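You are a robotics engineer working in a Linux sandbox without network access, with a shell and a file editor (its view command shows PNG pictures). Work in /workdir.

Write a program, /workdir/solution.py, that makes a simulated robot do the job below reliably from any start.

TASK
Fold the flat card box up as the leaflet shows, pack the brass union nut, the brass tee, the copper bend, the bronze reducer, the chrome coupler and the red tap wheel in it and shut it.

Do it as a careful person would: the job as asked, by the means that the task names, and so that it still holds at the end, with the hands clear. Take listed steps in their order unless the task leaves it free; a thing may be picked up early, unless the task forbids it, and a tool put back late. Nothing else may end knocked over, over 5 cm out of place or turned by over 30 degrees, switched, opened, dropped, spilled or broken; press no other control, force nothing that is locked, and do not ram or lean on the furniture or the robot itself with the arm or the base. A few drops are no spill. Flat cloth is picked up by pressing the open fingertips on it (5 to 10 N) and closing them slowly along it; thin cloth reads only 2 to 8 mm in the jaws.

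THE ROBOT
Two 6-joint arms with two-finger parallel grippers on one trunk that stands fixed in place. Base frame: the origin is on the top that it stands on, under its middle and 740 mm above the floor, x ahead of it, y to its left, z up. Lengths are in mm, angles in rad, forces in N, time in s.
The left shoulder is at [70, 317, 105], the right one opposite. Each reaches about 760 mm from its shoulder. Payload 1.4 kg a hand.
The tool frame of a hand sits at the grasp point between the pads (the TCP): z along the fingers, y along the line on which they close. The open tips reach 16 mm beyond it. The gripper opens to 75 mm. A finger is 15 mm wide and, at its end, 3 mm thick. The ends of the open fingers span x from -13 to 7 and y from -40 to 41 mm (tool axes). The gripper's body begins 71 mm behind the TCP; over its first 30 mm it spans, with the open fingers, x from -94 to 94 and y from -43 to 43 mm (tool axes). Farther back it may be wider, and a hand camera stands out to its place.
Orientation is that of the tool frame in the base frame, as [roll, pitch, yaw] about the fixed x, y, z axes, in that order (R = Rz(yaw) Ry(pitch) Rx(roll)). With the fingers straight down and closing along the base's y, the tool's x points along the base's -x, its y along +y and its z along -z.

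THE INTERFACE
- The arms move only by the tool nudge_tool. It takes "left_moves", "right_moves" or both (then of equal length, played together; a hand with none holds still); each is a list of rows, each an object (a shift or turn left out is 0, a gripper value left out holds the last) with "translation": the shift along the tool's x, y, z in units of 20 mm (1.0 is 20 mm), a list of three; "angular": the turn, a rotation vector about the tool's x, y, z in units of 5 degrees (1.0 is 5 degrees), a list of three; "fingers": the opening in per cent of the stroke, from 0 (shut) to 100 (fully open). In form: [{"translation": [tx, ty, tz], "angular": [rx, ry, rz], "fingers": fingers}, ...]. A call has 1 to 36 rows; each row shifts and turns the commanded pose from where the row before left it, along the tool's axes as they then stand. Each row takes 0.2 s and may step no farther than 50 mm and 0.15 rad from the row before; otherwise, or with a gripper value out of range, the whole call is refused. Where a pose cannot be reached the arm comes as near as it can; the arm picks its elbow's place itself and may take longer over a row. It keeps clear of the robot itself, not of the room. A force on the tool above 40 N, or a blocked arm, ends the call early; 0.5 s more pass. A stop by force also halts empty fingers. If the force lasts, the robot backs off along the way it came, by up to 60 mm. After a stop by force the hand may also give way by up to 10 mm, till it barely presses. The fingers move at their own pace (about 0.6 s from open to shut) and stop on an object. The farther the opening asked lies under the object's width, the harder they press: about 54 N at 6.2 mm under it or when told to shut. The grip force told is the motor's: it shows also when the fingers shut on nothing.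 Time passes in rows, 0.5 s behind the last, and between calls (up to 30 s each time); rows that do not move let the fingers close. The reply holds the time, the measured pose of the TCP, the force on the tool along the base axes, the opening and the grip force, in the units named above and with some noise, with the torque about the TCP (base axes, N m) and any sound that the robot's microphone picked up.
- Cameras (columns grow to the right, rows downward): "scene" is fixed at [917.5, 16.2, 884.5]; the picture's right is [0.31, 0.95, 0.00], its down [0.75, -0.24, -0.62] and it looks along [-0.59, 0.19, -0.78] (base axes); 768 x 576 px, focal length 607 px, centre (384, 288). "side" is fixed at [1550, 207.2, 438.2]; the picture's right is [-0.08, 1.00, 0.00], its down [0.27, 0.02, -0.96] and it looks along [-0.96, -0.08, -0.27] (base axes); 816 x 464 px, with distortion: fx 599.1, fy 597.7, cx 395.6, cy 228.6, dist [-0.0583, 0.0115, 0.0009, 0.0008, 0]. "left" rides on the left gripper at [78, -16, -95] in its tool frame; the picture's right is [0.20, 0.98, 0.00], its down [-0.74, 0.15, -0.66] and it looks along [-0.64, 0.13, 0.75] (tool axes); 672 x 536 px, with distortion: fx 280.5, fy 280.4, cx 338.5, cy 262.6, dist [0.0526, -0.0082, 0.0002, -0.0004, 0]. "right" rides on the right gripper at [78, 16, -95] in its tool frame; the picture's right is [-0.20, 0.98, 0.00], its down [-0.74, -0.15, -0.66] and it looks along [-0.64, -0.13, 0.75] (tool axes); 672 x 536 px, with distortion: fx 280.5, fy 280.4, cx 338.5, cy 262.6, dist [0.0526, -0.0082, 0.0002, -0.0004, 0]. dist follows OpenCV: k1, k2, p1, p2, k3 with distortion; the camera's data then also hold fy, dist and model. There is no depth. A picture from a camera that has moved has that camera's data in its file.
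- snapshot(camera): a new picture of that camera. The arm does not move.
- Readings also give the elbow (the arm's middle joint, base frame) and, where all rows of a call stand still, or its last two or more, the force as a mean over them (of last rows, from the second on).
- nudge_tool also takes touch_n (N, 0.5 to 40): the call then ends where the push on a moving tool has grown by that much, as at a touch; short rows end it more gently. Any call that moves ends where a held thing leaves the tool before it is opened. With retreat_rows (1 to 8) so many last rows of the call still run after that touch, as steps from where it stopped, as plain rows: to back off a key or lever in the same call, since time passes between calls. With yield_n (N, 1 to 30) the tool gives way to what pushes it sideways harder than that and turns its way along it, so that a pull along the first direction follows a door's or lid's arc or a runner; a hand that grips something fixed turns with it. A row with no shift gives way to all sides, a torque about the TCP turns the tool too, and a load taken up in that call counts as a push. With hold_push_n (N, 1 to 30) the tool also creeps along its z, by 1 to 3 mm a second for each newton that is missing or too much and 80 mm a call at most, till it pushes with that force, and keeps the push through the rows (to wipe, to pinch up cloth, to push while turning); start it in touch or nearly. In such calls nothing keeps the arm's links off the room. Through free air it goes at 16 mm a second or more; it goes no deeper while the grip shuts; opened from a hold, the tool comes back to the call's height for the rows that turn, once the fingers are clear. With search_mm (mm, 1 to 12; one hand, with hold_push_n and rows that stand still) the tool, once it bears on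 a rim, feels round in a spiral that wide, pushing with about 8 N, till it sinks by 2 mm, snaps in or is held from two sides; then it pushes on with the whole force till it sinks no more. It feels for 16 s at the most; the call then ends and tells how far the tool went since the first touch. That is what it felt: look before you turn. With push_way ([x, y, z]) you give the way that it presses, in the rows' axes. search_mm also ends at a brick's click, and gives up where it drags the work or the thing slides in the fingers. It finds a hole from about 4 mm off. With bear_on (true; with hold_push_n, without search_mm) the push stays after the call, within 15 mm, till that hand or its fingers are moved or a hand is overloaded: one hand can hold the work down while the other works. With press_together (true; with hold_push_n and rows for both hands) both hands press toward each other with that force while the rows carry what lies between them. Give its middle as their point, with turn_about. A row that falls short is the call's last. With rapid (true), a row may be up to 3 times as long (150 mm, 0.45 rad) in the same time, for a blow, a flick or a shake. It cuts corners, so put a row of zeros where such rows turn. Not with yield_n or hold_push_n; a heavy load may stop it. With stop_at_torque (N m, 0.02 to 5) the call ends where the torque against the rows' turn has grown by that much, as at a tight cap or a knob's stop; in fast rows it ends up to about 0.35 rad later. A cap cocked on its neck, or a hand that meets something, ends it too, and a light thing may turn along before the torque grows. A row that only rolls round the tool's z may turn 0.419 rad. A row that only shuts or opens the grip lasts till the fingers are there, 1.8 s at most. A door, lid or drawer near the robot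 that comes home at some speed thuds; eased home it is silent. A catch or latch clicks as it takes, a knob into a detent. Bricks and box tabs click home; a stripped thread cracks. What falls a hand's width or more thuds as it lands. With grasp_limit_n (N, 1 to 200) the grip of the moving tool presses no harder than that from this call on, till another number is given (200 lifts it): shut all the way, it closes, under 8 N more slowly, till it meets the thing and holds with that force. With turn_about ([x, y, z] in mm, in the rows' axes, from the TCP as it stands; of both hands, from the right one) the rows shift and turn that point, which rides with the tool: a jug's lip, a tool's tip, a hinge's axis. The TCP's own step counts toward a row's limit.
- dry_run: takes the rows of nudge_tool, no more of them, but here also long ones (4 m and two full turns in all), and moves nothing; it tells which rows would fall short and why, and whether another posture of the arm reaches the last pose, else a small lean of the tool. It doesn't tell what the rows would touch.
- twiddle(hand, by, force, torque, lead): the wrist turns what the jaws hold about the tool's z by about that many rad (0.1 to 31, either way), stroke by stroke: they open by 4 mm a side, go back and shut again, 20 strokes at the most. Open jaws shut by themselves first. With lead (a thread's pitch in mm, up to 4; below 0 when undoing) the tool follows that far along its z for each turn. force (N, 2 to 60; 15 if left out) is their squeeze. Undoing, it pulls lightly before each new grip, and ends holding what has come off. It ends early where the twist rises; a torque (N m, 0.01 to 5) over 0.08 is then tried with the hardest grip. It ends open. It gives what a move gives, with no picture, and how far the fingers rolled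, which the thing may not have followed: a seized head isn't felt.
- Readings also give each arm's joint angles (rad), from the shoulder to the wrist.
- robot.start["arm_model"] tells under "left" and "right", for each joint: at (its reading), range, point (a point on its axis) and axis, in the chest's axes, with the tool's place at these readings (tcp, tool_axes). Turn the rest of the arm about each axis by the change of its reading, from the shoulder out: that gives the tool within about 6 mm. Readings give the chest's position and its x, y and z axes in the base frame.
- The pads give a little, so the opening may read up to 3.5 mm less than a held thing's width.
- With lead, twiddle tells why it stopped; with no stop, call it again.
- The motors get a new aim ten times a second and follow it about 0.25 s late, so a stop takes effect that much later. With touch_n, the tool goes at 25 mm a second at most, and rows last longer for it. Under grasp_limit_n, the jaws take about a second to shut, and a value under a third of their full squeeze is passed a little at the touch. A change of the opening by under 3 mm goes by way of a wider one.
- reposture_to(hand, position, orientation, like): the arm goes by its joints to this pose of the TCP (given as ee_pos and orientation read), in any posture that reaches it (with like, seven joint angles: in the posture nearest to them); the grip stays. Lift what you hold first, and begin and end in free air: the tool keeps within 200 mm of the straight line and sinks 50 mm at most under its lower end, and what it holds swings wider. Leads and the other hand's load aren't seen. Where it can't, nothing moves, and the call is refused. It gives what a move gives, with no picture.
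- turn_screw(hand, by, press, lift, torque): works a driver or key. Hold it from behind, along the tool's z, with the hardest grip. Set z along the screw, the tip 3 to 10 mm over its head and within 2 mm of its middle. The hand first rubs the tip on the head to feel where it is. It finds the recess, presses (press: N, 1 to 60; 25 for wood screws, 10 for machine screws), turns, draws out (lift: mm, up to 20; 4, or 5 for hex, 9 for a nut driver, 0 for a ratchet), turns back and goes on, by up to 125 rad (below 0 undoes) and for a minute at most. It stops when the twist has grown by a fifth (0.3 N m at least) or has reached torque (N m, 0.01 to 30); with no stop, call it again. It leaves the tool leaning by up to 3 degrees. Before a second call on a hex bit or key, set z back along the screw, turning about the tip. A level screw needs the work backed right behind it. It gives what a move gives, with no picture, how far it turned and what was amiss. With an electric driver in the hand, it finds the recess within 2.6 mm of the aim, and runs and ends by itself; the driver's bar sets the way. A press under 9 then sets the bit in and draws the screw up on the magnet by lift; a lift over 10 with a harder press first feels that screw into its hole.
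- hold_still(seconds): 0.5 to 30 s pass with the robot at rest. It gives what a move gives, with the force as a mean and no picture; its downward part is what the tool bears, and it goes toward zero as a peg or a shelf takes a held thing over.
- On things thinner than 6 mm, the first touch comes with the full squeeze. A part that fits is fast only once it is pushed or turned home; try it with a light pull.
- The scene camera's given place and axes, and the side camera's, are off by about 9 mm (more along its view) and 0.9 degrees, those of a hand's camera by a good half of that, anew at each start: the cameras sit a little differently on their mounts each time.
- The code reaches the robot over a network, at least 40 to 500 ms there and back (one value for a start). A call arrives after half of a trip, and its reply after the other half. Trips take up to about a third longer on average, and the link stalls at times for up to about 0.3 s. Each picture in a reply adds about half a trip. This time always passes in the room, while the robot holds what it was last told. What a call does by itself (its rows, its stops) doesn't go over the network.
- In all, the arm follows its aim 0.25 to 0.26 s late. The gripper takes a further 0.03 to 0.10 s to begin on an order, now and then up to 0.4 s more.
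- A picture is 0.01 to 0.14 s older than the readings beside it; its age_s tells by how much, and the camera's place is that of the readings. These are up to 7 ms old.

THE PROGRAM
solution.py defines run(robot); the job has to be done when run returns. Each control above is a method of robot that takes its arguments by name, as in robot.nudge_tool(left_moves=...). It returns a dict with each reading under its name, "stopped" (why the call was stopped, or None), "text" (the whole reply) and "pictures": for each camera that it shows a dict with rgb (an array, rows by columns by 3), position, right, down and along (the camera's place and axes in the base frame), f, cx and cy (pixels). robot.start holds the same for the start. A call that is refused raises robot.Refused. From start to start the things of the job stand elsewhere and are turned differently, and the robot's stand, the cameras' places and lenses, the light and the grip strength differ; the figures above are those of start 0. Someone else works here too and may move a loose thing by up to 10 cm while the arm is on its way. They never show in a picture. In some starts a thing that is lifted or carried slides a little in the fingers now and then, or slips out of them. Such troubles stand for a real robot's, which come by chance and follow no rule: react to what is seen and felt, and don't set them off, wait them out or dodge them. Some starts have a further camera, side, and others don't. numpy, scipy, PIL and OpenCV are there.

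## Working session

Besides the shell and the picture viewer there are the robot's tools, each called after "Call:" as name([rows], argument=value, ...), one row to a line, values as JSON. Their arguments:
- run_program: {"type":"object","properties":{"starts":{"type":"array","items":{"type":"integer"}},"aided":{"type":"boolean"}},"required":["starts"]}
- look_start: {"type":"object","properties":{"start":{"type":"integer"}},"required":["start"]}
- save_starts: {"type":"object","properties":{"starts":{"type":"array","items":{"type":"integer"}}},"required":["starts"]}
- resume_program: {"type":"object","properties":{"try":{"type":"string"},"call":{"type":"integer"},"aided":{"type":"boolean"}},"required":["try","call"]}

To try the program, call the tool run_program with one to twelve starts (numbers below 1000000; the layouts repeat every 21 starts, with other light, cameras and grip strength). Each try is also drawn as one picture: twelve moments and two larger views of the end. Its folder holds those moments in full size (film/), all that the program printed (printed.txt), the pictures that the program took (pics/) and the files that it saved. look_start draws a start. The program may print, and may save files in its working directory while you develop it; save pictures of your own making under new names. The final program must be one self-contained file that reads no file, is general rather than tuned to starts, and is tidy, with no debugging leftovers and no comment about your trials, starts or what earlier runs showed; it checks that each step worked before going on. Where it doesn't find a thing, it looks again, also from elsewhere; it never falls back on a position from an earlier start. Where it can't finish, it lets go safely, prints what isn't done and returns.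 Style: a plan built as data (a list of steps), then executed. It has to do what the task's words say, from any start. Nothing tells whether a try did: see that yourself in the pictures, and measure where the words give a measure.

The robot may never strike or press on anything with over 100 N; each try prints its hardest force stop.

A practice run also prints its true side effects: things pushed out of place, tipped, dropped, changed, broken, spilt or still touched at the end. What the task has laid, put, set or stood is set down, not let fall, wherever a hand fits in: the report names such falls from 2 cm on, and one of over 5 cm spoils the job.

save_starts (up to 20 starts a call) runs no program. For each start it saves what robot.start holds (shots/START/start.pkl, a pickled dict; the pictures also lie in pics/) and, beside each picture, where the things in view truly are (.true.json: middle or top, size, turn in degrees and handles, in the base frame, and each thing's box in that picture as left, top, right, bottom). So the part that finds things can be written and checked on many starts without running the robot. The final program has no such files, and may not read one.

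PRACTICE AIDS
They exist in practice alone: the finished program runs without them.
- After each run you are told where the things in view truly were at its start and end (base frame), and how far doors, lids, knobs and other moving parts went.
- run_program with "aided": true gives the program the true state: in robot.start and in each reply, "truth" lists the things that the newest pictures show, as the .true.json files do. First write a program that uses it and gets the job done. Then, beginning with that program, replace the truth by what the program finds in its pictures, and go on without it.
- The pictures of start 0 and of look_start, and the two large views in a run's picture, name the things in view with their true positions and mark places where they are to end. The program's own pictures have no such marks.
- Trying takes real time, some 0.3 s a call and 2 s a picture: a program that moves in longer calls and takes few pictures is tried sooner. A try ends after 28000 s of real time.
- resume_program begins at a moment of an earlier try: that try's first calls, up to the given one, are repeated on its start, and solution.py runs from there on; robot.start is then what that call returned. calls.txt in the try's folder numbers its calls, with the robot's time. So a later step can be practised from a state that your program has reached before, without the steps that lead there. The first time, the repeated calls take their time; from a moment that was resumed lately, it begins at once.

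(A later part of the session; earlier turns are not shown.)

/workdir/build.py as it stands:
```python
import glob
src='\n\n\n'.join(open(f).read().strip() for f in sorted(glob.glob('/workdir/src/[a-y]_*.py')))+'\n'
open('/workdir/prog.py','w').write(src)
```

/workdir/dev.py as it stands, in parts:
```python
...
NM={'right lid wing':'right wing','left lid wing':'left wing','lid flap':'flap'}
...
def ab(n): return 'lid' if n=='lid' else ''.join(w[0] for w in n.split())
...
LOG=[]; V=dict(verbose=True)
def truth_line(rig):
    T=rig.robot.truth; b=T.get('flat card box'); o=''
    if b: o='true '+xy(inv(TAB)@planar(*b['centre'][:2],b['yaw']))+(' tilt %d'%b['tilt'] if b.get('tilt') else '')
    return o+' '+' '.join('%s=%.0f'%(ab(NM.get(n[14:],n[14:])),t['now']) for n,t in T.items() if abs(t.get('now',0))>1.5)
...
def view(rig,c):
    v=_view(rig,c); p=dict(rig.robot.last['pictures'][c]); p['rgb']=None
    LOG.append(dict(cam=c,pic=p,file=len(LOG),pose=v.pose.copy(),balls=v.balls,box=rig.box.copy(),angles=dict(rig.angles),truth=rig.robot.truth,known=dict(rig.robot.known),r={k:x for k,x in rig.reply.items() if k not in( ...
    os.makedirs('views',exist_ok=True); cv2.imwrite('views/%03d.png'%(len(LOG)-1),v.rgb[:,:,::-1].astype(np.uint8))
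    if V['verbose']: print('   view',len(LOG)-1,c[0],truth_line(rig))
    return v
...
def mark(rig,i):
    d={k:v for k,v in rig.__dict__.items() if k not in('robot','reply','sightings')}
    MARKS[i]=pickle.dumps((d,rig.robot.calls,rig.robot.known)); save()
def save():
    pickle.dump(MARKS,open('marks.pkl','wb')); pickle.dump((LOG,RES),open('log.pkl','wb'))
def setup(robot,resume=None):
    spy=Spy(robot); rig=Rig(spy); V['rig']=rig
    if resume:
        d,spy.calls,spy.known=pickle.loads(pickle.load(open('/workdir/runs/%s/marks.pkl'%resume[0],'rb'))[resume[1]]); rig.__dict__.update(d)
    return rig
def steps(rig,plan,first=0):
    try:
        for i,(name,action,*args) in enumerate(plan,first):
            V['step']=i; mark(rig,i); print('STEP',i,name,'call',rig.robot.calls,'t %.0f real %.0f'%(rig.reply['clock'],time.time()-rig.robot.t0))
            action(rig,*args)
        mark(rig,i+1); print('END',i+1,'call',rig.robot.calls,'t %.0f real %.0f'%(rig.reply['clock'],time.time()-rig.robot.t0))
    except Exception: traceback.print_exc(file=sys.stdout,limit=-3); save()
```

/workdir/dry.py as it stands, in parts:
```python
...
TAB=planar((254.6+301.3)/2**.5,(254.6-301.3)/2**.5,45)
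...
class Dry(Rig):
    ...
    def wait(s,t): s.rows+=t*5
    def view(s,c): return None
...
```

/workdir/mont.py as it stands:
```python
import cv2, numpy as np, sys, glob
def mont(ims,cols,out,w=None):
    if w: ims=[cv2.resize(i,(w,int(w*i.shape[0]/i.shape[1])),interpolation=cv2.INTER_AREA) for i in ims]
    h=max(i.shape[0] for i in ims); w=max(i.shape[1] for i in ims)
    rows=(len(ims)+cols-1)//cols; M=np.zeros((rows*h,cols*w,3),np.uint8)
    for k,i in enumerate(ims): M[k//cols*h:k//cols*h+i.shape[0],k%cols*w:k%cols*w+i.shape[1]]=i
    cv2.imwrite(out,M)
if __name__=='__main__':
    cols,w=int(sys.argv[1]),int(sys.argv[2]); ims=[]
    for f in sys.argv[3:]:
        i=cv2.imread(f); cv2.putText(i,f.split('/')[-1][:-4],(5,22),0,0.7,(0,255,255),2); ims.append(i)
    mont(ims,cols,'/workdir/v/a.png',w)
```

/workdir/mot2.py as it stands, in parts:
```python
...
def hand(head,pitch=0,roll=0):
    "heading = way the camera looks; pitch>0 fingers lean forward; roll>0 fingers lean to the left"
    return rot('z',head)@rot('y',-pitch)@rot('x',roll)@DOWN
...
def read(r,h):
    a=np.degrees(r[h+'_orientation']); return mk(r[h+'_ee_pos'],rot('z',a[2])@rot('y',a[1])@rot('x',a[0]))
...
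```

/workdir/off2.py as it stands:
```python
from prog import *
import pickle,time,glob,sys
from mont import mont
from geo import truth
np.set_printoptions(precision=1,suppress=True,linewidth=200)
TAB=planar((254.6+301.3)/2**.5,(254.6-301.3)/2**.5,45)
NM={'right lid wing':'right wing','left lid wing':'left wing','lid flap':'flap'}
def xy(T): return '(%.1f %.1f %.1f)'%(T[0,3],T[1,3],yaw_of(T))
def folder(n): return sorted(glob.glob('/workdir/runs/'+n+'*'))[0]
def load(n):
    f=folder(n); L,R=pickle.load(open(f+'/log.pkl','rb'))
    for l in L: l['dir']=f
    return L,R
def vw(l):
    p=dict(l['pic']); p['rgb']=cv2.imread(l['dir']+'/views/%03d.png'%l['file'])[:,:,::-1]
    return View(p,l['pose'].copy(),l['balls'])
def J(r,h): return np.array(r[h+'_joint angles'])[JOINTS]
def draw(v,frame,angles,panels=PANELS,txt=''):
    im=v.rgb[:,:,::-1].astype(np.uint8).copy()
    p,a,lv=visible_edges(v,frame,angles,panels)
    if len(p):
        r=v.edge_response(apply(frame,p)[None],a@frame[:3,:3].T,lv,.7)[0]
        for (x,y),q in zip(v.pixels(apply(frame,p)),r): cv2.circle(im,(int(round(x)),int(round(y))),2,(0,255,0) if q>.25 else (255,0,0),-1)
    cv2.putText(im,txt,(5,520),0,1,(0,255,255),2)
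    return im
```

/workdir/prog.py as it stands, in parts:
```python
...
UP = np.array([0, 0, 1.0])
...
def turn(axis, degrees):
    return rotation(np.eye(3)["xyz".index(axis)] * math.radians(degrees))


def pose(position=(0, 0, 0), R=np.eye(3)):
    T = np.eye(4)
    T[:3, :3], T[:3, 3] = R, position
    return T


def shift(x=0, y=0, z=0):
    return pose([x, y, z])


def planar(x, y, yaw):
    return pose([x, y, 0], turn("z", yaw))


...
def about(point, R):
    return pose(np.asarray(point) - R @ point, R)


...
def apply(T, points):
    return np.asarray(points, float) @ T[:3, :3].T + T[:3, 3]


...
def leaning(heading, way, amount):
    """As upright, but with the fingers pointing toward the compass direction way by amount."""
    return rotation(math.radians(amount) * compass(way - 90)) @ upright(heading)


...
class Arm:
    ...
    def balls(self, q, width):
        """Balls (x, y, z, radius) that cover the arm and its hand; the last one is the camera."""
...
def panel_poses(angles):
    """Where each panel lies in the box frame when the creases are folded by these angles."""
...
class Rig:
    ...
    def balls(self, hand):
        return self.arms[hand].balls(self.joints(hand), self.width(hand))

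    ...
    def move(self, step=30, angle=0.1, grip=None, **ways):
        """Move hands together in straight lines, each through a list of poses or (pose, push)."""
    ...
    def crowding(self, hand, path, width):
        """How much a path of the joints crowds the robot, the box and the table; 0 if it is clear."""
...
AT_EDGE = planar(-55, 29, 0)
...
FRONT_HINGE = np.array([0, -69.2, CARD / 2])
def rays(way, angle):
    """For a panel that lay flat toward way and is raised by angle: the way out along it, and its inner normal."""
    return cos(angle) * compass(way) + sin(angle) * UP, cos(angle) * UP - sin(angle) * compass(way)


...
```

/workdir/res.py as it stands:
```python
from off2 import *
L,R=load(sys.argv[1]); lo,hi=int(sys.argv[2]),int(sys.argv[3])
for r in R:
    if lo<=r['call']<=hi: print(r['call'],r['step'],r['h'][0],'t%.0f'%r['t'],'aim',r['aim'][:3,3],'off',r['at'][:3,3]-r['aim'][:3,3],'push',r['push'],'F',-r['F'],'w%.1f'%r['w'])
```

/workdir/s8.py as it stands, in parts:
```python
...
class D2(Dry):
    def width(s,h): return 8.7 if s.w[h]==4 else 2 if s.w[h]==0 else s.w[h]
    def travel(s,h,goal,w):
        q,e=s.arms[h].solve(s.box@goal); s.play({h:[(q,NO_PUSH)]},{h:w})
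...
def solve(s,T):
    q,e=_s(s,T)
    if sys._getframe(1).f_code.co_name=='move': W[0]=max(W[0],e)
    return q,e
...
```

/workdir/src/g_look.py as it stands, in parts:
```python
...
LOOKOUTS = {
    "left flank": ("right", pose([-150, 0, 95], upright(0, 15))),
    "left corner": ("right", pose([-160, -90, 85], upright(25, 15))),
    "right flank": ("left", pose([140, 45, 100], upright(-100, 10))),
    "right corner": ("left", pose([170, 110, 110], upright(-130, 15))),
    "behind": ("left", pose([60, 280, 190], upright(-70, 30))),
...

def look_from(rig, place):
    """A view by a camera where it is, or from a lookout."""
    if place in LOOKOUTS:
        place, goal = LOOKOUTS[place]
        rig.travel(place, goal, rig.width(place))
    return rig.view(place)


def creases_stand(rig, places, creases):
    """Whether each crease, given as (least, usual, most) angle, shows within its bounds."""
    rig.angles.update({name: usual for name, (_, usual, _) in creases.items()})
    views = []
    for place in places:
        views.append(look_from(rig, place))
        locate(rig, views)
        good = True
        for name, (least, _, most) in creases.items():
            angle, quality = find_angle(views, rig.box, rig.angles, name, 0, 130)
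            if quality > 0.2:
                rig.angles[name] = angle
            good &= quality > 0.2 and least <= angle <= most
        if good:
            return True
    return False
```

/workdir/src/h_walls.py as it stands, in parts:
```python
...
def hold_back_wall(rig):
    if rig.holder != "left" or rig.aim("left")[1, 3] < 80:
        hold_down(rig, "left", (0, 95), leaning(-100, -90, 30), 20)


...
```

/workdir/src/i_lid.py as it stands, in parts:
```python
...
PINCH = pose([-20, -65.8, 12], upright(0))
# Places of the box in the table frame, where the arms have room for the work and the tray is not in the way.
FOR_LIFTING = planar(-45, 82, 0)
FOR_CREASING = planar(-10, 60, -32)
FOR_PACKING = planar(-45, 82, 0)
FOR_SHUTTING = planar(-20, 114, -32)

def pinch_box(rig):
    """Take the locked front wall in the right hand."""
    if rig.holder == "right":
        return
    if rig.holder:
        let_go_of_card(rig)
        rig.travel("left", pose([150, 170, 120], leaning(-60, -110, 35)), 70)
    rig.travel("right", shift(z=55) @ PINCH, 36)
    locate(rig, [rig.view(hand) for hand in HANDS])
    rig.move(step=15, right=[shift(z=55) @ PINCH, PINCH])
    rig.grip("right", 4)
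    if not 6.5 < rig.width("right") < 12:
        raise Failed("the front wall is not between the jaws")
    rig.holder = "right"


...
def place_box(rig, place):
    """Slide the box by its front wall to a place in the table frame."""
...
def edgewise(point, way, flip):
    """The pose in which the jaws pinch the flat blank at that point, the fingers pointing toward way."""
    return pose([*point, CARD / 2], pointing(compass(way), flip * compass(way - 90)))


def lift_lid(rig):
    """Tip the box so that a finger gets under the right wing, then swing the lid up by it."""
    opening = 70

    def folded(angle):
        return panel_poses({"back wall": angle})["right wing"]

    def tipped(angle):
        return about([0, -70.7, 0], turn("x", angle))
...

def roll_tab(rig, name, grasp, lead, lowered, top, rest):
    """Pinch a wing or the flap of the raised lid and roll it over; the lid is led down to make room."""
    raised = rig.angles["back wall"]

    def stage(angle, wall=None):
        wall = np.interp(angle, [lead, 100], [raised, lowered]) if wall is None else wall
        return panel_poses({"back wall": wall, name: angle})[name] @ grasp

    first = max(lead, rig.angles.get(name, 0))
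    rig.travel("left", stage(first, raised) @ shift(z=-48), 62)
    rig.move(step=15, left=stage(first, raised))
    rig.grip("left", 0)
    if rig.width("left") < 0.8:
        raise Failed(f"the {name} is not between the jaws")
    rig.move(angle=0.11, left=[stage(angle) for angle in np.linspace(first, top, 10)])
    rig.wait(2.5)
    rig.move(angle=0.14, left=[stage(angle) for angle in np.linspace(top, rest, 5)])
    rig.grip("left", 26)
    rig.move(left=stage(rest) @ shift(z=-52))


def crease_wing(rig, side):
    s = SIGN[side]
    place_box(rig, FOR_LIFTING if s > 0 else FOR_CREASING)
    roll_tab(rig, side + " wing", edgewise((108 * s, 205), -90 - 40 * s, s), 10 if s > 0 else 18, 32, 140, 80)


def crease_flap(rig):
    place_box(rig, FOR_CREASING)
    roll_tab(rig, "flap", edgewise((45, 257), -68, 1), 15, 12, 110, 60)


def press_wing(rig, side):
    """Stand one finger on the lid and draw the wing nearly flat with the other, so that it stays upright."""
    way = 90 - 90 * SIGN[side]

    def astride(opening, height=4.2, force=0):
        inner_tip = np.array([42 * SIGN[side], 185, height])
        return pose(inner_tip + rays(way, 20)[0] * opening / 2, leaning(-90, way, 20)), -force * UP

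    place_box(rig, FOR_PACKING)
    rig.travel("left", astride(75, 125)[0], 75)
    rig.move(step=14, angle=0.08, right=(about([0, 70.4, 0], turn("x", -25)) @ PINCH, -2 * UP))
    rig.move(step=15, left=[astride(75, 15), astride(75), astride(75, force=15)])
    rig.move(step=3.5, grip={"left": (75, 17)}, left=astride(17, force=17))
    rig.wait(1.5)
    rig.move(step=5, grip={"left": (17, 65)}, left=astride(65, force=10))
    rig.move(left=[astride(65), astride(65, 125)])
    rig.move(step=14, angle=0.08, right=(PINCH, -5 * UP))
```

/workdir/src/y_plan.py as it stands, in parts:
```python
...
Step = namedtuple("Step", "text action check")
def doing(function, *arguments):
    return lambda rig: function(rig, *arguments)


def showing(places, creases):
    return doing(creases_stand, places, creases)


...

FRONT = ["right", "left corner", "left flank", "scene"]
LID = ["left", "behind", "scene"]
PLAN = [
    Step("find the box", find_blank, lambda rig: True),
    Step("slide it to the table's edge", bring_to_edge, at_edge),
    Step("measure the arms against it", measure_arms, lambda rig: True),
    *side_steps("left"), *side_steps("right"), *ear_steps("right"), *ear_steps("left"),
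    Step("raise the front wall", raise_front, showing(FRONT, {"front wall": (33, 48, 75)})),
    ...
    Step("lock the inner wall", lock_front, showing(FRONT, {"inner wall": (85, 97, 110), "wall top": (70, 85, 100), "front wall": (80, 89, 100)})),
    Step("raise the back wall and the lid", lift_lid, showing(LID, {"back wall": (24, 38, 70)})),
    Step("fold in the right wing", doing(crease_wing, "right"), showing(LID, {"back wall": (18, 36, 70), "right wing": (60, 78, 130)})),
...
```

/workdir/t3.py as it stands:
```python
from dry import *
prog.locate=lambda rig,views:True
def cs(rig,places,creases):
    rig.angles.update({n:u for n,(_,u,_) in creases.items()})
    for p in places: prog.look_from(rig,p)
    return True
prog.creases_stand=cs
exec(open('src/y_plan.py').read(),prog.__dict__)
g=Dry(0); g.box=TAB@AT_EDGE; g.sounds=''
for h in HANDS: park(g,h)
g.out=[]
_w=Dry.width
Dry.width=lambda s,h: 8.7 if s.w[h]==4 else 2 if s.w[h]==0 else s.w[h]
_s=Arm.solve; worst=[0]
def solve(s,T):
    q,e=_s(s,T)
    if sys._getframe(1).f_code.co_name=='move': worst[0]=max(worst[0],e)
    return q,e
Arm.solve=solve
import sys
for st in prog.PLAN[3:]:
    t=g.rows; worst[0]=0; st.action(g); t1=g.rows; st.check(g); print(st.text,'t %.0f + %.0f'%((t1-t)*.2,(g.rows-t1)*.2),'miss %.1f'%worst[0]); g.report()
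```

```bash
cd /workdir; export OMP_NUM_THREADS=1; python3 - <<'E'
s=open('/workdir/src/i_lid.py').read()
s=s.replace('''    rig.move(step=14, angle=0.08, right=(about([0, 70.4, 0], turn("x", -25)) @ PINCH, -2 * UP))
''','').replace('''    rig.move(step=14, angle=0.08, right=(PINCH, -5 * UP))
''','').replace('astride(75, 125)','astride(75, 105)').replace('astride(65, 125)','astride(65, 105)')
open('/workdir/src/i_lid.py','w').write(s)
E
python3 build.py; python3 s8.py flap "[(-30,-45,-60),(60,75),(-15,-8,0)]" 12; python3 s8.py press "[(-30,-45,-60),(60,75),(-15,-8,0)]" 12;  python3 s8.py lw "[(-45,-55,-70),(40,50),(-38,-42,-48)]" 10;python3 s8.py shut "[(-60,-70,-85),(85,100),(-36,-42,-48)]" 8
```

```text
flap (-60, 60, -15) 25 {'other': 39, 'pole': 99, 'own': 42, 'tray': 83, 'miss': 0, 'card': 28}
flap (-60, 75, -15) 25 {'other': 39, 'pole': 99, 'own': 32, 'tray': 88, 'miss': 0, 'card': 32}
flap (-45, 60, -8) 21 {'other': 42, 'pole': 99, 'own': 26, 'tray': 91, 'miss': 1, 'card': 30}
flap (-45, 75, -15) 17 {'other': 39, 'pole': 99, 'own': 39, 'tray': 79, 'miss': 0, 'card': 17}
flap (-60, 60, -8) 17 {'other': 45, 'pole': 92, 'own': 25, 'tray': 99, 'miss': 2, 'card': 45}
flap (-45, 75, -8) 16 {'other': 39, 'pole': 99, 'own': 16, 'tray': 95, 'miss': 0, 'card': 29}
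flap (-30, 60, -8) 15 {'other': 38, 'pole': 99, 'own': 31, 'tray': 81, 'miss': 0, 'card': 15}
flap (-30, 75, -8) 15 {'other': 38, 'pole': 99, 'own': 21, 'tray': 86, 'miss': 0, 'card': 15}
flap (-45, 60, -15) 14 {'other': 39, 'pole': 99, 'own': 49, 'tray': 73, 'miss': 0, 'card': 14}
flap (-60, 75, -8) 14 {'other': 42, 'pole': 88, 'own': 14, 'tray': 99, 'miss': 1, 'card': 44}
flap (-30, 60, -15) 5 {'other': 39, 'pole': 99, 'own': 57, 'tray': 66, 'miss': 0, 'card': 5}
flap (-30, 60, 0) 5 {'other': 52, 'pole': 99, 'own': 19, 'tray': 99, 'miss': 5, 'card': 28}
press (-30, 60, 0) 25 {'other': 31, 'pole': 63, 'own': 63, 'tray': 41, 'miss': 0, 'card': 28}
press (-30, 75, 0) 25 {'other': 33, 'pole': 57, 'own': 50, 'tray': 51, 'miss': 0, 'card': 27}
press (-45, 60, -8) 25 {'other': 36, 'pole': 67, 'own': 64, 'tray': 24, 'miss': 0, 'card': 28}
press (-45, 60, 0) 25 {'other': 31, 'pole': 50, 'own': 64, 'tray': 50, 'miss': 0, 'card': 43}
press (-45, 75, -8) 25 {'other': 37, 'pole': 61, 'own': 52, 'tray': 35, 'miss': 0, 'card': 29}
press (-45, 75, 0) 25 {'other': 33, 'pole': 43, 'own': 52, 'tray': 59, 'miss': 0, 'card': 42}
press (-60, 60, -8) 25 {'other': 36, 'pole': 53, 'own': 68, 'tray': 34, 'miss': 0, 'card': 43}
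press (-60, 60, 0) 25 {'other': 31, 'pole': 38, 'own': 66, 'tray': 61, 'miss': 0, 'card': 58}
press (-60, 75, -15) 25 {'other': 36, 'pole': 65, 'own': 50, 'tray': 21, 'miss': 0, 'card': 30}
press (-60, 75, -8) 25 {'other': 37, 'pole': 48, 'own': 54, 'tray': 42, 'miss': 0, 'card': 44}
press (-60, 75, 0) 25 {'other': 34, 'pole': 30, 'own': 55, 'tray': 68, 'miss': 0, 'card': 57}
press (-60, 60, -15) 22 {'other': 38, 'pole': 70, 'own': 62, 'tray': 17, 'miss': 0, 'card': 27}
lw (-45, 40, -38) 25 {'other': 99, 'pole': 52, 'own': 38, 'tray': 91, 'miss': 0, 'card': 25}
lw (-45, 40, -42) 25 {'other': 99, 'pole': 88, 'own': 32, 'tray': 87, 'miss': 0, 'card': 25}
lw (-45, 50, -38) 25 {'other': 99, 'pole': 53, 'own': 25, 'tray': 94, 'miss': 0, 'card': 25}
lw (-55, 40, -38) 25 {'other': 99, 'pole': 41, 'own': 35, 'tray': 95, 'miss': 0, 'card': 33}
lw (-55, 40, -42) 25 {'other': 99, 'pole': 75, 'own': 35, 'tray': 90, 'miss': 0, 'card': 31}
lw (-55, 50, -42) 25 {'other': 99, 'pole': 73, 'own': 28, 'tray': 92, 'miss': 0, 'card': 31}
lw (-70, 40, -38) 25 {'other': 99, 'pole': 26, 'own': 33, 'tray': 99, 'miss': 0, 'card': 43}
lw (-70, 40, -42) 25 {'other': 99, 'pole': 57, 'own': 41, 'tray': 96, 'miss': 0, 'card': 41}
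lw (-70, 40, -48) 25 {'other': 99, 'pole': 99, 'own': 31, 'tray': 88, 'miss': 0, 'card': 40}
lw (-70, 50, -42) 25 {'other': 99, 'pole': 57, 'own': 32, 'tray': 98, 'miss': 0, 'card': 41}
shut (-85, 85, -42) 24 {'other': 14, 'pole': 99, 'own': 31, 'tray': 45, 'miss': 0, 'card': 29}
shut (-85, 85, -48) 24 {'other': 14, 'pole': 99, 'own': 54, 'tray': 34, 'miss': 0, 'card': 28}
shut (-85, 100, -48) 24 {'other': 14, 'pole': 99, 'own': 46, 'tray': 41, 'miss': 0, 'card': 28}
shut (-70, 85, -42) 23 {'other': 14, 'pole': 99, 'own': 39, 'tray': 44, 'miss': 0, 'card': 23}
shut (-70, 85, -48) 22 {'other': 14, 'pole': 99, 'own': 58, 'tray': 32, 'miss': 0, 'card': 22}
shut (-70, 100, -42) 22 {'other': 14, 'pole': 99, 'own': 31, 'tray': 45, 'miss': 0, 'card': 22}
shut (-70, 100, -48) 21 {'other': 14, 'pole': 99, 'own': 51, 'tray': 36, 'miss': 0, 'card': 21}
shut (-85, 100, -42) 21 {'other': 14, 'pole': 99, 'own': 21, 'tray': 49, 'miss': 0, 'card': 26}
```

```bash
cd /workdir; export OMP_NUM_THREADS=1; python3 - <<'E'
s=open('/workdir/src/i_lid.py').read()
a=s.index('FOR_LIFTING = '); b=s.index('\n\n\ndef pinch_box')
s=s[:a]+'''SQUARE = planar(-58, 74, 0)
FOR_LEFT_WING = planar(-55, 45, -42)
FOR_FLAP = planar(-62, 64, -14)
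FOR_SHUTTING = planar(-68, 118, -45)'''+s[b:]
a=s.index('def lift_lid'); b=s.index('def roll_tab')
s=s[:a]+'''def lift_lid(rig, edge, top):
    """Tip the box so that a finger gets under that point of the lid's edge, then swing the lid up by it."""
    opening = 70

    def lid(angle):
        return panel_poses({"back wall": angle})["lid"]

    def tipped(angle):
        return about([0, -70.7, 0], turn("x", angle))

    R = (lid(55) @ edgewise(edge, -110, 1))[:3, :3]

    def stage(angle, force=0, tip=0):
        T = tipped(tip) @ lid(angle)
        inward = R[:, 2] if angle < 55 else -T[:3, 1]
        return pose(apply(T, [*edge, 0]) + 27 * inward + lid(55)[:3, 2] * opening / 2, R), force * T[:3, 2]

    place_box(rig, SQUARE)
    start = stage(0, tip=15)[0]
    rig.travel("left", shift(0, 30, 40) @ start @ shift(z=-30), opening)
    rig.move(step=10, angle=0.06, right=tipped(15) @ PINCH)
    rig.move(step=15, left=[shift(0, 30, 20) @ start @ shift(z=-30), shift(0, 8, -6) @ start])
    rig.move(step=8, angle=0.06, right=[tipped(7.5) @ PINCH, (PINCH, -6 * UP)], left=[stage(14, 2, 7.5), stage(28, 2.3)])
    rig.move(step=15, left=[stage(angle, 2.3) for angle in (40, 55, 70, top - 10, top)])
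    rig.wait(1.5)
    rig.move(step=20, left=[stage(top - 14, 1), stage(56), stage(0.38 * top), stage(0.38 * top)[0] @ shift(z=-55)])


'''+s[b:]
s=s.replace('FOR_LIFTING if s > 0 else FOR_CREASING','SQUARE if s > 0 else FOR_LEFT_WING').replace('''    place_box(rig, FOR_CREASING)
    roll_tab(rig, "flap"''','''    place_box(rig, FOR_FLAP)
    roll_tab(rig, "flap"''').replace('FOR_PACKING','SQUARE')
open('/workdir/src/i_lid.py','w').write(s)
s=open('/workdir/src/y_plan.py').read()
s=s.replace('lift_lid, showing','doing(lift_lid, (112, 229), 94), showing').replace('"left corner", "left flank", "scene"','"left corner", "scene"')
s=s.rstrip().rstrip(']')+'''    Step("raise the lid again", doing(lift_lid, (70, 243), 82), showing(LID, {"back wall": (18, 30, 50)})),
    Step("shut the lid", shut_lid, showing(LID, {"back wall": (80, 89, 100), "lid": (84, 91, 105)})),
]
'''
open('/workdir/src/y_plan.py','w').write(s)
s=open('/workdir/src/g_look.py').read()
a=s.index('def look_from'); b=s.index('def creases_stand')
s=s[:a]+'''def look_from(rig, place):
    """A view by a camera where it is, or from a lookout if there is room for the hand."""
    if place in LOOKOUTS:
        place, goal = LOOKOUTS[place]
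        if rig.crowding(place, [rig.arms[place].solve(rig.box @ goal)[0]], rig.width(place)) < 100:
            rig.travel(place, goal, rig.width(place))
    return rig.view(place)


'''+s[b:]
open('/workdir/src/g_look.py','w').write(s)
E
python3 build.py; python3 s8.py shut "[(-68,),(118,),(-45,)]" 8; python3 t3.py | tail -42
cat > t2.py <<'E'
from dry import *
g=Dry(0); g.box=TAB@AT_EDGE
def stage(wall, slant):
    (out, normal), (shaft, across) = rays(-90, wall), rays(-90, slant)
    tip = FRONT_HINGE + [-30, 0, 0] + 43 * out + 1.5 * normal - 3 * across
    return pose(tip, leaning(0, 90, 90 - slant) @ turn("y", -np.interp(slant, [45, 100], [25, 0])))
for L in [pose([0,95,3],leaning(-100,-90,30)),pose([0,100,3],leaning(-100,-90,38)),pose([25,95,3],leaning(-100,-90,35)),pose([0,95,3],leaning(-125,-90,35)),pose([0,95,3],leaning(-75,-90,35))]:
  for st in [(28,110),(26,130)]:
    a=g.arms['right'].balls(g.arms['right'].solve(g.box@stage(*st))[0],6); b=g.arms['left'].balls(g.arms['left'].solve(g.box@L)[0],0)
    D=cdist(a[:,:3],b[:,:3])-a[:,3:]-b[:,3]; i,j=np.unravel_index(D.argmin(),D.shape); print(st,round(D.min()),i,j,len(a),apply(inv(g.box),a[i,:3]),apply(inv(g.box),b[j,:3]))
E
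python3 t2.py
```

```text
shut (-68, 118, -45) 19 {'other': 14, 'pole': 99, 'own': 35, 'tray': 44, 'miss': 0, 'card': 19}
raise the left side t 24 + 5 miss 0.2
    4 move r 32 {'other': 23}
raise the right side t 29 + 3 miss 0.2
    5 move l 7 {'tray': -1}
    6 move l 32 {'other': 6, 'tray': 0}
    7 move l 10 {'other': 8}
fold in the right back ear t 21 + 4 miss 5.0
    3 move l 34 {'other': 13}
    4 move l 10 {'other': 14}
fold in the right front ear t 14 + 3 miss 6.0
set the right side upright t 4 + 3 miss 0.1
fold in the left back ear t 26 + 6 miss 0.2
    7 move r 9 {'other': 10}
    8 travel r 17 {'other': 7}
fold in the left front ear t 14 + 5 miss 0.2
set the left side upright t 6 + 5 miss 0.2
raise the front wall t 24 + 5 miss 0.2
    4 move r 25 {'other': 14}
    5 move r 9 {'other': 23}
fold the wall's top over t 26 + 2 miss 0.1
    5 move r 14 {'other': -8}
    6 move r 7 {'other': 2}
lock the inner wall t 44 + 2 miss 3.5
raise the back wall and the lid t 30 + 3 miss 0.1
fold in the right wing t 20 + 2 miss 0.1
fold in the left wing t 24 + 2 miss 0.1
fold in the flap t 21 + 3 miss 0.1
set the right wing upright t 16 + 2 miss 0.1
    4 move l 8 {'table': -7}
set the left wing upright t 14 + 2 miss 0.1
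    3 move l 8 {'table': -7}
raise the lid again t 18 + 3 miss 0.1
shut the lid t 46 + 3 miss 0.2
    11 move l+r 9 {'other': 23}
    12 move l 6 {'other': 14}
    13 move l+r 7 {'other': 14}
(28, 110) 46 34 18 36 [ 13.9 -44.3 202.6] [-24.8  68.1 229. ]
(26, 130) -8 14 18 36 [-20.5   8.6 261.5] [-24.8  68.1 229. ]
(28, 110) 81 34 18 36 [ 13.9 -44.3 202.6] [-25.  104.8 230.5]
(26, 130) 25 14 18 36 [-20.5   8.6 261.5] [-25.  104.8 230.5]
(28, 110) 59 34 18 36 [ 13.9 -44.3 202.6] [  7.  87. 231.]
(26, 130) 4 15 18 36 [ 12.3   7.7 237.2] [  7.  87. 231.]
(28, 110) 75 14 18 36 [-25.3 -40.3 289.5] [-47.4  94.7 225.7]
(26, 130) 21 14 18 36 [-20.5   8.6 261.5] [-47.4  94.7 225.7]
(28, 110) 60 34 18 36 [ 13.9 -44.3 202.6] [ -0.6  87.9 230.4]
(26, 130) 5 15 18 36 [ 12.3   7.7 237.2] [ -0.6  87.9 230.4]
```

```bash
cd /workdir; export OMP_NUM_THREADS=1; sed -i 's/leaning(-100, -90, 30), 20)/leaning(-125, -90, 35), 20)/' src/h_walls.py; python3 build.py; python3 - <<'E'
s=open('/workdir/dev.py').read()
a=s.index('def steps(')
s=s[:a]+'''_cs=prog.creases_stand
def creases_stand(rig,places,creases):
    rig.robot.known={}; ok=_cs(rig,places,creases)
    def tr():
        K={NM.get(n[14:],n[14:]):t['now'] for n,t in rig.robot.known.items() if 'now' in t}
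        return {n:K.get(n) for n in creases}
    t=tr(); print('  CHECK',ok,' '.join('%s %.0f/%s'%(ab(n),rig.angles[n],t[n]) for n in creases))
    if not ok and V.get('lenient') and all(t[n] is None or c[0]-3<=t[n]<=c[2] for n,c in creases.items()):
        rig.angles.update({n:c[1] if t[n] is None else t[n] for n,c in creases.items()}); return True
    return ok
prog.creases_stand=creases_stand
exec(open('/workdir/src/y_plan.py').read(),prog.__dict__); PLAN=prog.PLAN
def steps(rig,first=0,last=99,plan=None):
    V['lenient']=True
    try:
        for i,st in list(enumerate(plan or PLAN))[first:last]:
            V['step']=i; mark(rig,i); print('STEP',i,st.text,'call',rig.robot.calls,'t %.0f real %.0f'%(rig.reply['clock'],time.time()-rig.robot.t0))
            st.action(rig)
            if not st.check(rig): print('FAILED'); break
        mark(rig,i+1); print('END',i+1,'call',rig.robot.calls,'t %.0f real %.0f'%(rig.reply['clock'],time.time()-rig.robot.t0))
    except Exception: traceback.print_exc(file=sys.stdout,limit=-3); save()
'''
s=s.replace("if V['verbose']: print('   view',len(LOG)-1,c[0],truth_line(rig))","if V['verbose']: print('   view',len(LOG)-1,c[0],truth_line(rig)[:V.get('cut',26)])")
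open('/workdir/dev.py','w').write(s)
E
cat > solution.py <<'E'
import sys; sys.path.insert(0,'/workdir')
from dev import *
def run(robot):
    rig=setup(robot)
    steps(rig)
E
python3 -c "import solution"
```

```text
(no output)
```

Call:
run_program(starts=[12], aided=true)

```text
start 12: the program ran to its end; ended at 256 s after 128 calls; force stops 0; side effects: carton is still touched; picture: runs/046_start12/film.png
truly, at the start (base frame, mm): flat card box middle [245.0, 79.0, 2.0], turned 12.0 degrees; brass union nut middle [471.0, 332.0, 12.0], turned -20.0 degrees; flat card box inside top [245.0, 81.0, 3.0], turned 12.0 degrees; brass tee middle [529.0, 310.0, 14.0], turned -20.0 degrees; copper bend middle [596.0, 287.0, 13.0], turned -20.0 degrees; bronze reducer middle [495.0, 398.0, 14.0], turned -20.0 degrees; chrome coupler middle [554.0, 377.0, 14.0], turned -20.0 degrees; red tap wheel middle [612.0, 356.0, 13.0], turned -20.0 degrees; pink t-shirt middle [312.0, 496.0, 31.0], its own corners (two of the hem, then the upper outer ends) [[379.0, 426.0, 2.0], [313.0, 468.0, 1.0], [385.0, 569.0, 1.0], [317.0, 393.0, 3.0]], the middle of its top edge [300.0, 590.0, 2.0], 18% lying open; flat card box inner wall middle [276.0, -61.0, 2.0], turned to 0.0 degrees (shut 90.0, open 0.0); flat card box wall top middle [271.0, -36.0, 2.0], turned to -0.0 degrees (shut 90.0, open 0.0); flat card box lid flap middle [190.0, 333.0, 2.0], turned to 0.0 degrees (shut 90.0, open 0.0); flat card box right front ear middle [382.0, 12.0, 2.0], turned to -0.0 degrees (shut 90.0, open 0.0); flat card box front wall middle [265.0, -11.0, 2.0], turned to -0.0 degrees (shut 90.0, open 0.0); flat card box left front ear middle [149.0, -39.0, 2.0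], turned to -0.0 degrees (shut 90.0, open 0.0); flat card box right lid wing middle [313.0, 279.0, 2.0], turned to 0.0 degrees (shut 90.0, open 0.0)
truly, at the end (base frame, mm): flat card box middle [351.0, -63.0, 1.0], turned 33.0 degrees; brass union nut middle [471.0, 332.0, 12.0], turned -20.0 degrees; flat card box inside top [350.0, -61.0, 3.0], turned 33.0 degrees; brass tee middle [529.0, 310.0, 14.0], turned -20.0 degrees; copper bend middle [596.0, 287.0, 13.0], turned -20.0 degrees; bronze reducer middle [495.0, 398.0, 14.0], turned -20.0 degrees; chrome coupler middle [554.0, 377.0, 14.0], turned -20.0 degrees; red tap wheel middle [612.0, 356.0, 13.0], turned -20.0 degrees; flat card box left side middle [266.0, -118.0, 24.0], turned to 77.9 degrees (shut 90.0, open 0.0); flat card box left back ear middle [216.0, -41.0, 23.0], turned to -1.1 degrees (shut 90.0, open 0.0); flat card box left front ear middle [317.0, -197.0, 23.0], turned to -1.1 degrees (shut 90.0, open 0.0); flat card box back wall middle [301.0, 14.0, 2.0], turned to 0.0 degrees (shut 90.0, open 0.0); flat card box front wall middle [401.0, -140.0, 1.0], turned to -0.4 degrees (shut 90.0, open 0.0); flat card box right lid wing middle [343.0, 149.0, 2.0], turned to 0.0 degrees (shut 90.0, open 0.0); flat card box wall top middle [415.0, -161.0, 1.0], turned to -0.0 degrees (shut 90.0, open 0.0); flat card box right back ear middle [380.0, 48.0, 31.0], turned to 63.6 degrees (shut 90.0, open 0.0)
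truly, parts that move: flat card box inner wall turns from 90 (shut) to 0 (open) degrees: 0 at the start, 0 to 0 on the way, -0 at the end; flat card box wall top turns from 90 (shut) to 0 (open) degrees: -0 at the start, -0 to -0 on the way, -0 at the end; flat card box lid flap turns from 90 (shut) to 0 (open) degrees: 0 at the start, 0 to 0 on the way, 0 at the end; flat card box right front ear turns from 90 (shut) to 0 (open) degrees: -0 at the start, -0 to 0.1 on the way, 0.1 at the end; flat card box front wall turns from 90 (shut) to 0 (open) degrees: -0 at the start, -0.4 to -0 on the way, -0.4 at the end; flat card box left front ear turns from 90 (shut) to 0 (open) degrees: -0 at the start, -3.8 to 0.1 on the way, -1.1 at the end; flat card box right lid wing turns from 90 (shut) to 0 (open) degrees: 0 at the start, 0 to 0 on the way, 0 at the end; flat card box right side turns from 90 (shut) to 0 (open) degrees: 0 at the start, 0 to 125.4 on the way, 66.4 at the end
.9 -33.0) 
     fit_arms (-31.4 185.8 -34.2) misses [1.  0.8 0.6 1.2 0.6 0.9 0.4 1. ] 0.4s
     find_table (-11.5 0.7 -1.4) 2.7s
STEP 1 slide it to the table's edge call 32 t 52 real 61
   view 10 l true (-58.0 72.2 -17.0) 
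   view 11 r true (-58.0 72.2 -17.0) 
     find_box (-56.7 73.4 -16.6) q0.40 0.3s
   view 12 l true (-60.1 30.5 -4.0) 
   view 13 r true (-60.1 30.5 -4.0) 
     find_box (-58.3 30.4 -3.8) q0.37 0.4s
   view 14 l true (-57.3 27.6 -1.0) 
   view 15 r true (-57.3 27.6 -1.0) 
     find_box (-56.4 26.6 -1.5) q0.36 0.4s
STEP 2 measure the arms against it call 53 t 91 real 111
   view 16 l true (-57.3 27.6 -1.0) 
   view 17 l true (-57.3 27.6 -1.0) 
   view 18 l true (-57.3 27.6 -1.0) 
   view 19 l true (-57.3 27.6 -1.0) 
   view 20 l true (-57.3 27.6 -1.0) 
   view 21 l true (-57.3 27.6 -1.0) 
   view 22 r true (-57.3 27.6 -1.0) 
   view 23 r true (-57.3 27.6 -1.0) 
   view 24 r true (-57.3 27.6 -1.0) 
   view 25 r true (-57.3 27.6 -1.0) 
   view 26 r true (-57.3 27.6 -1.0) 
   view 27 r true (-57.3 27.6 -1.0) 
     fit_arms (-23.6 184.1 -32.5) (-55.6 28.4 -1.2) misses [1.  0.7 0.7 1.4 1.  0.7 0.9 0.9 0.6 0.3 0.7 0.8 1.  1.  1.  0.3 0.7 1.2 0.9 1.1] 1.0s
     find_table (-9.8 0.4 -1.2) 2.9s
STEP 3 raise the left side call 93 t 162 real 190
   view 28 l true (-57.3 27.6 -1.0) 
   view 29 r true (-57.3 27.6 -1.0) 
     find_box (-57.6 29.9 -1.6) q0.61 0.1s
   view 30 r true (-57.3 27.6 -1.0) ls=
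     find_box (-57.1 29.9 -1.1) q0.47 0.1s
     find_angle left side 80 q0.54 0.1s
  CHECK True ls 80/78.0
STEP 4 raise the right side call 104 t 196 real 228
   view 31 l true (-57.3 27.6 -1.0) ls=
   view 32 r true (-57.3 27.6 -1.0) ls=
     find_box (-55.6 29.9 -1.1) q0.38 0.1s
   view 33 l true (-57.3 27.6 -2.0) ls=
     find_box (-49.6 28.2 -2.2) q0.39 0.0s
     find_angle right side 80 q0.47 0.1s
  CHECK True rs 80/69.7
STEP 5 fold in the right back ear call 117 t 228 real 268
   view 34 l true (-51.7 9.3 -12.0) ls=
     find_box (-58.4 20.5 -1.7) q0.10 0.0s
     find_angle right side 56 q0.15 0.1s
     find_angle right back ear 78 q0.09 0.1s
   view 35 l true (-51.0 8.6 -12.0) ls=
     find_box (-59.4 20.6 -3.1) q0.05 0.1s
     find_angle right side 52 q0.12 0.3s
     find_angle right back ear 54 q0.10 0.1s
   view 36 s true (-51.0 8.6 -12.0) ls=
     find_box (-59.4 20.6 -3.1) q0.01 0.1s
     find_angle right side 52 q0.13 0.4s
     find_angle right back ear 56 q0.09 0.2s
  CHECK False rs 68/66.4 rbe 98/63.6
FAILED
END 6 call 128 t 255 real 316
```

```bash
cd /workdir; python3 res.py 046 93 128; cat > show.py <<'E'
from off2 import *
L,R=load(sys.argv[1]); ims=[]
for k in sys.argv[3:]:
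    l=L[int(k)]; nxt=L[min(int(k)+1,len(L)-1)]
    ims.append(draw(vw(l),l['box'],l['angles'],txt=k) if sys.argv[2][0]=='d' else cv2.putText(vw(l).rgb[:,:,::-1].astype(np.uint8).copy(),k,(5,520),0,1,(0,255,255),2))
mont(ims,int(sys.argv[2][1]),'v/a.png',int(sys.argv[2][2:]))
E
python3 show.py 046 d2672 30 32 33 34
```

```text
93 2 r t162 aim [-229.1 -304.1  170. ] off [ 0.2  0.8 -0.8] push [0. 0. 0.] F [ 0.9 -1.7  1.9] w75.0
94 3 l t170 aim [14.9 10.  67.9] off [-0.1  2.6 -0.9] push [0. 0. 0.] F [ 0.7 -2.   0.1] w0.0
97 3 l t174 aim [14.9 10.   2.9] off [-0.7  6.7 -3.9] push [  0.   0. -24.] F [ -2.2   0.1 -27.7] w0.0
98 3 r t176 aim [-162.4  -63.    57.8] off [-0.3  2.3 -0.3] push [0. 0. 0.] F [ 1.1  2.6 -2.2] w38.1
99 3 r t178 aim [-112.4  -58.    -2.2] off [ 1.  -0.5 -1.4] push [0. 0. 0.] F [ 2.3 -0.3 -0.1] w38.1
100 3 r t186 aim [-57.1 -44.9  27.9] off [  4.4 -11.1  -1.3] push [ 7.4 -0.  -3.2] F [ 9.9  2.2 -1.4] w38.6
102 3 r t192 aim [-91.6 -42.9  74.3] off [-0.4  0.3  0.1] push [0. 0. 0.] F [1.5 0.4 1.4] w38.1
103 3 r t196 aim [-150.   -0.   95.] off [-2.5  0.3 -1. ] push [0. 0. 0.] F [-0.6  0.4 -0.7] w38.1
105 4 l t199 aim [14.4  9.9 72.9] off [-0.7  1.7  3.2] push [0. 0. 0.] F [ 0.1 -1.3  0.9] w0.0
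106 4 l t201 aim [139.9  45.1  99.9] off [1.9 0.5 1.1] push [0. 0. 0.] F [ 0.7 -4.1  2.3] w0.0
107 4 r t204 aim [-15.   10.1  68. ] off [-2.4  0.8 -3.9] push [0. 0. 0.] F [ 0.7 -0.6 -0.5] w0.0
110 4 r t208 aim [-15.   10.1   3. ] off [-11.9   6.1  -8.7] push [  0.   0. -24.] F [  1.5  -0.9 -26. ] w0.0
111 4 l t210 aim [162.3 -63.   57.8] off [1.7 0.4 0.4] push [0. 0. 0.] F [ 2.8 -4.6  0.1] w38.1
112 4 l t212 aim [112.3 -58.   -2.2] off [-1.7  1.6 -3.6] push [0. 0. 0.] F [-1.7  4.5  0.8] w38.1
113 4 l t220 aim [ 57.  -45.   27.8] off [ 6.7 -7.7 -6.7] push [-7.4  0.  -3.2] F [-8.5  1.6  0.4] w38.8
115 4 l t226 aim [ 91.  -30.   71.2] off [ 0.6 -0.4  1.1] push [0. 0. 0.] F [0.4 0.6 1.5] w38.1
116 4 l t228 aim [139.9  45.1  99.9] off [-0.7 -0.9 -0.2] push [0. 0. 0.] F [-0.3 -0.2  1.3] w38.1
118 5 r t232 aim [-45.    0.1   2.9] off [-17.1   4.4  -7.6] push [  0.   0. -19.] F [  3.9   0.7 -25.9] w0.0
119 5 l t236 aim [129.1  91.2  74.3] off [-0.7  2.  -0.5] push [0. 0. 0.] F [-1.8  3.6 -0.5] w0.0
120 5 l t237 aim [129.1  90.6  15.9] off [-0.8  2.3 -2.1] push [0. 0. 0.] F [-0.5 -0.2 -1.2] w0.0
121 5 l t245 aim [88.8 31.6 15.9] off [17.7 49.   7.6] push [ 2.5 -0.4  0. ] F [ 0.5 -7.4 -5.6] w0.0
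123 5 l t250 aim [62.8 66.5 69.9] off [ 0.8 -0.8  2.3] push [0. 0. 0.] F [ 0.2 -0.7  2.3] w0.0
124 5 l t252 aim [139.9  45.1  99.9] off [ 0.7 -1.   0.2] push [0. 0. 0.] F [ 1.7 -4.1  1.4] w0.0
126 5 l t255 aim [169.9 110.1 109.9] off [-1.  -0.2 -0.2] push [0. 0. 0.] F [-0.8  2.9 -1.4] w0.0
```

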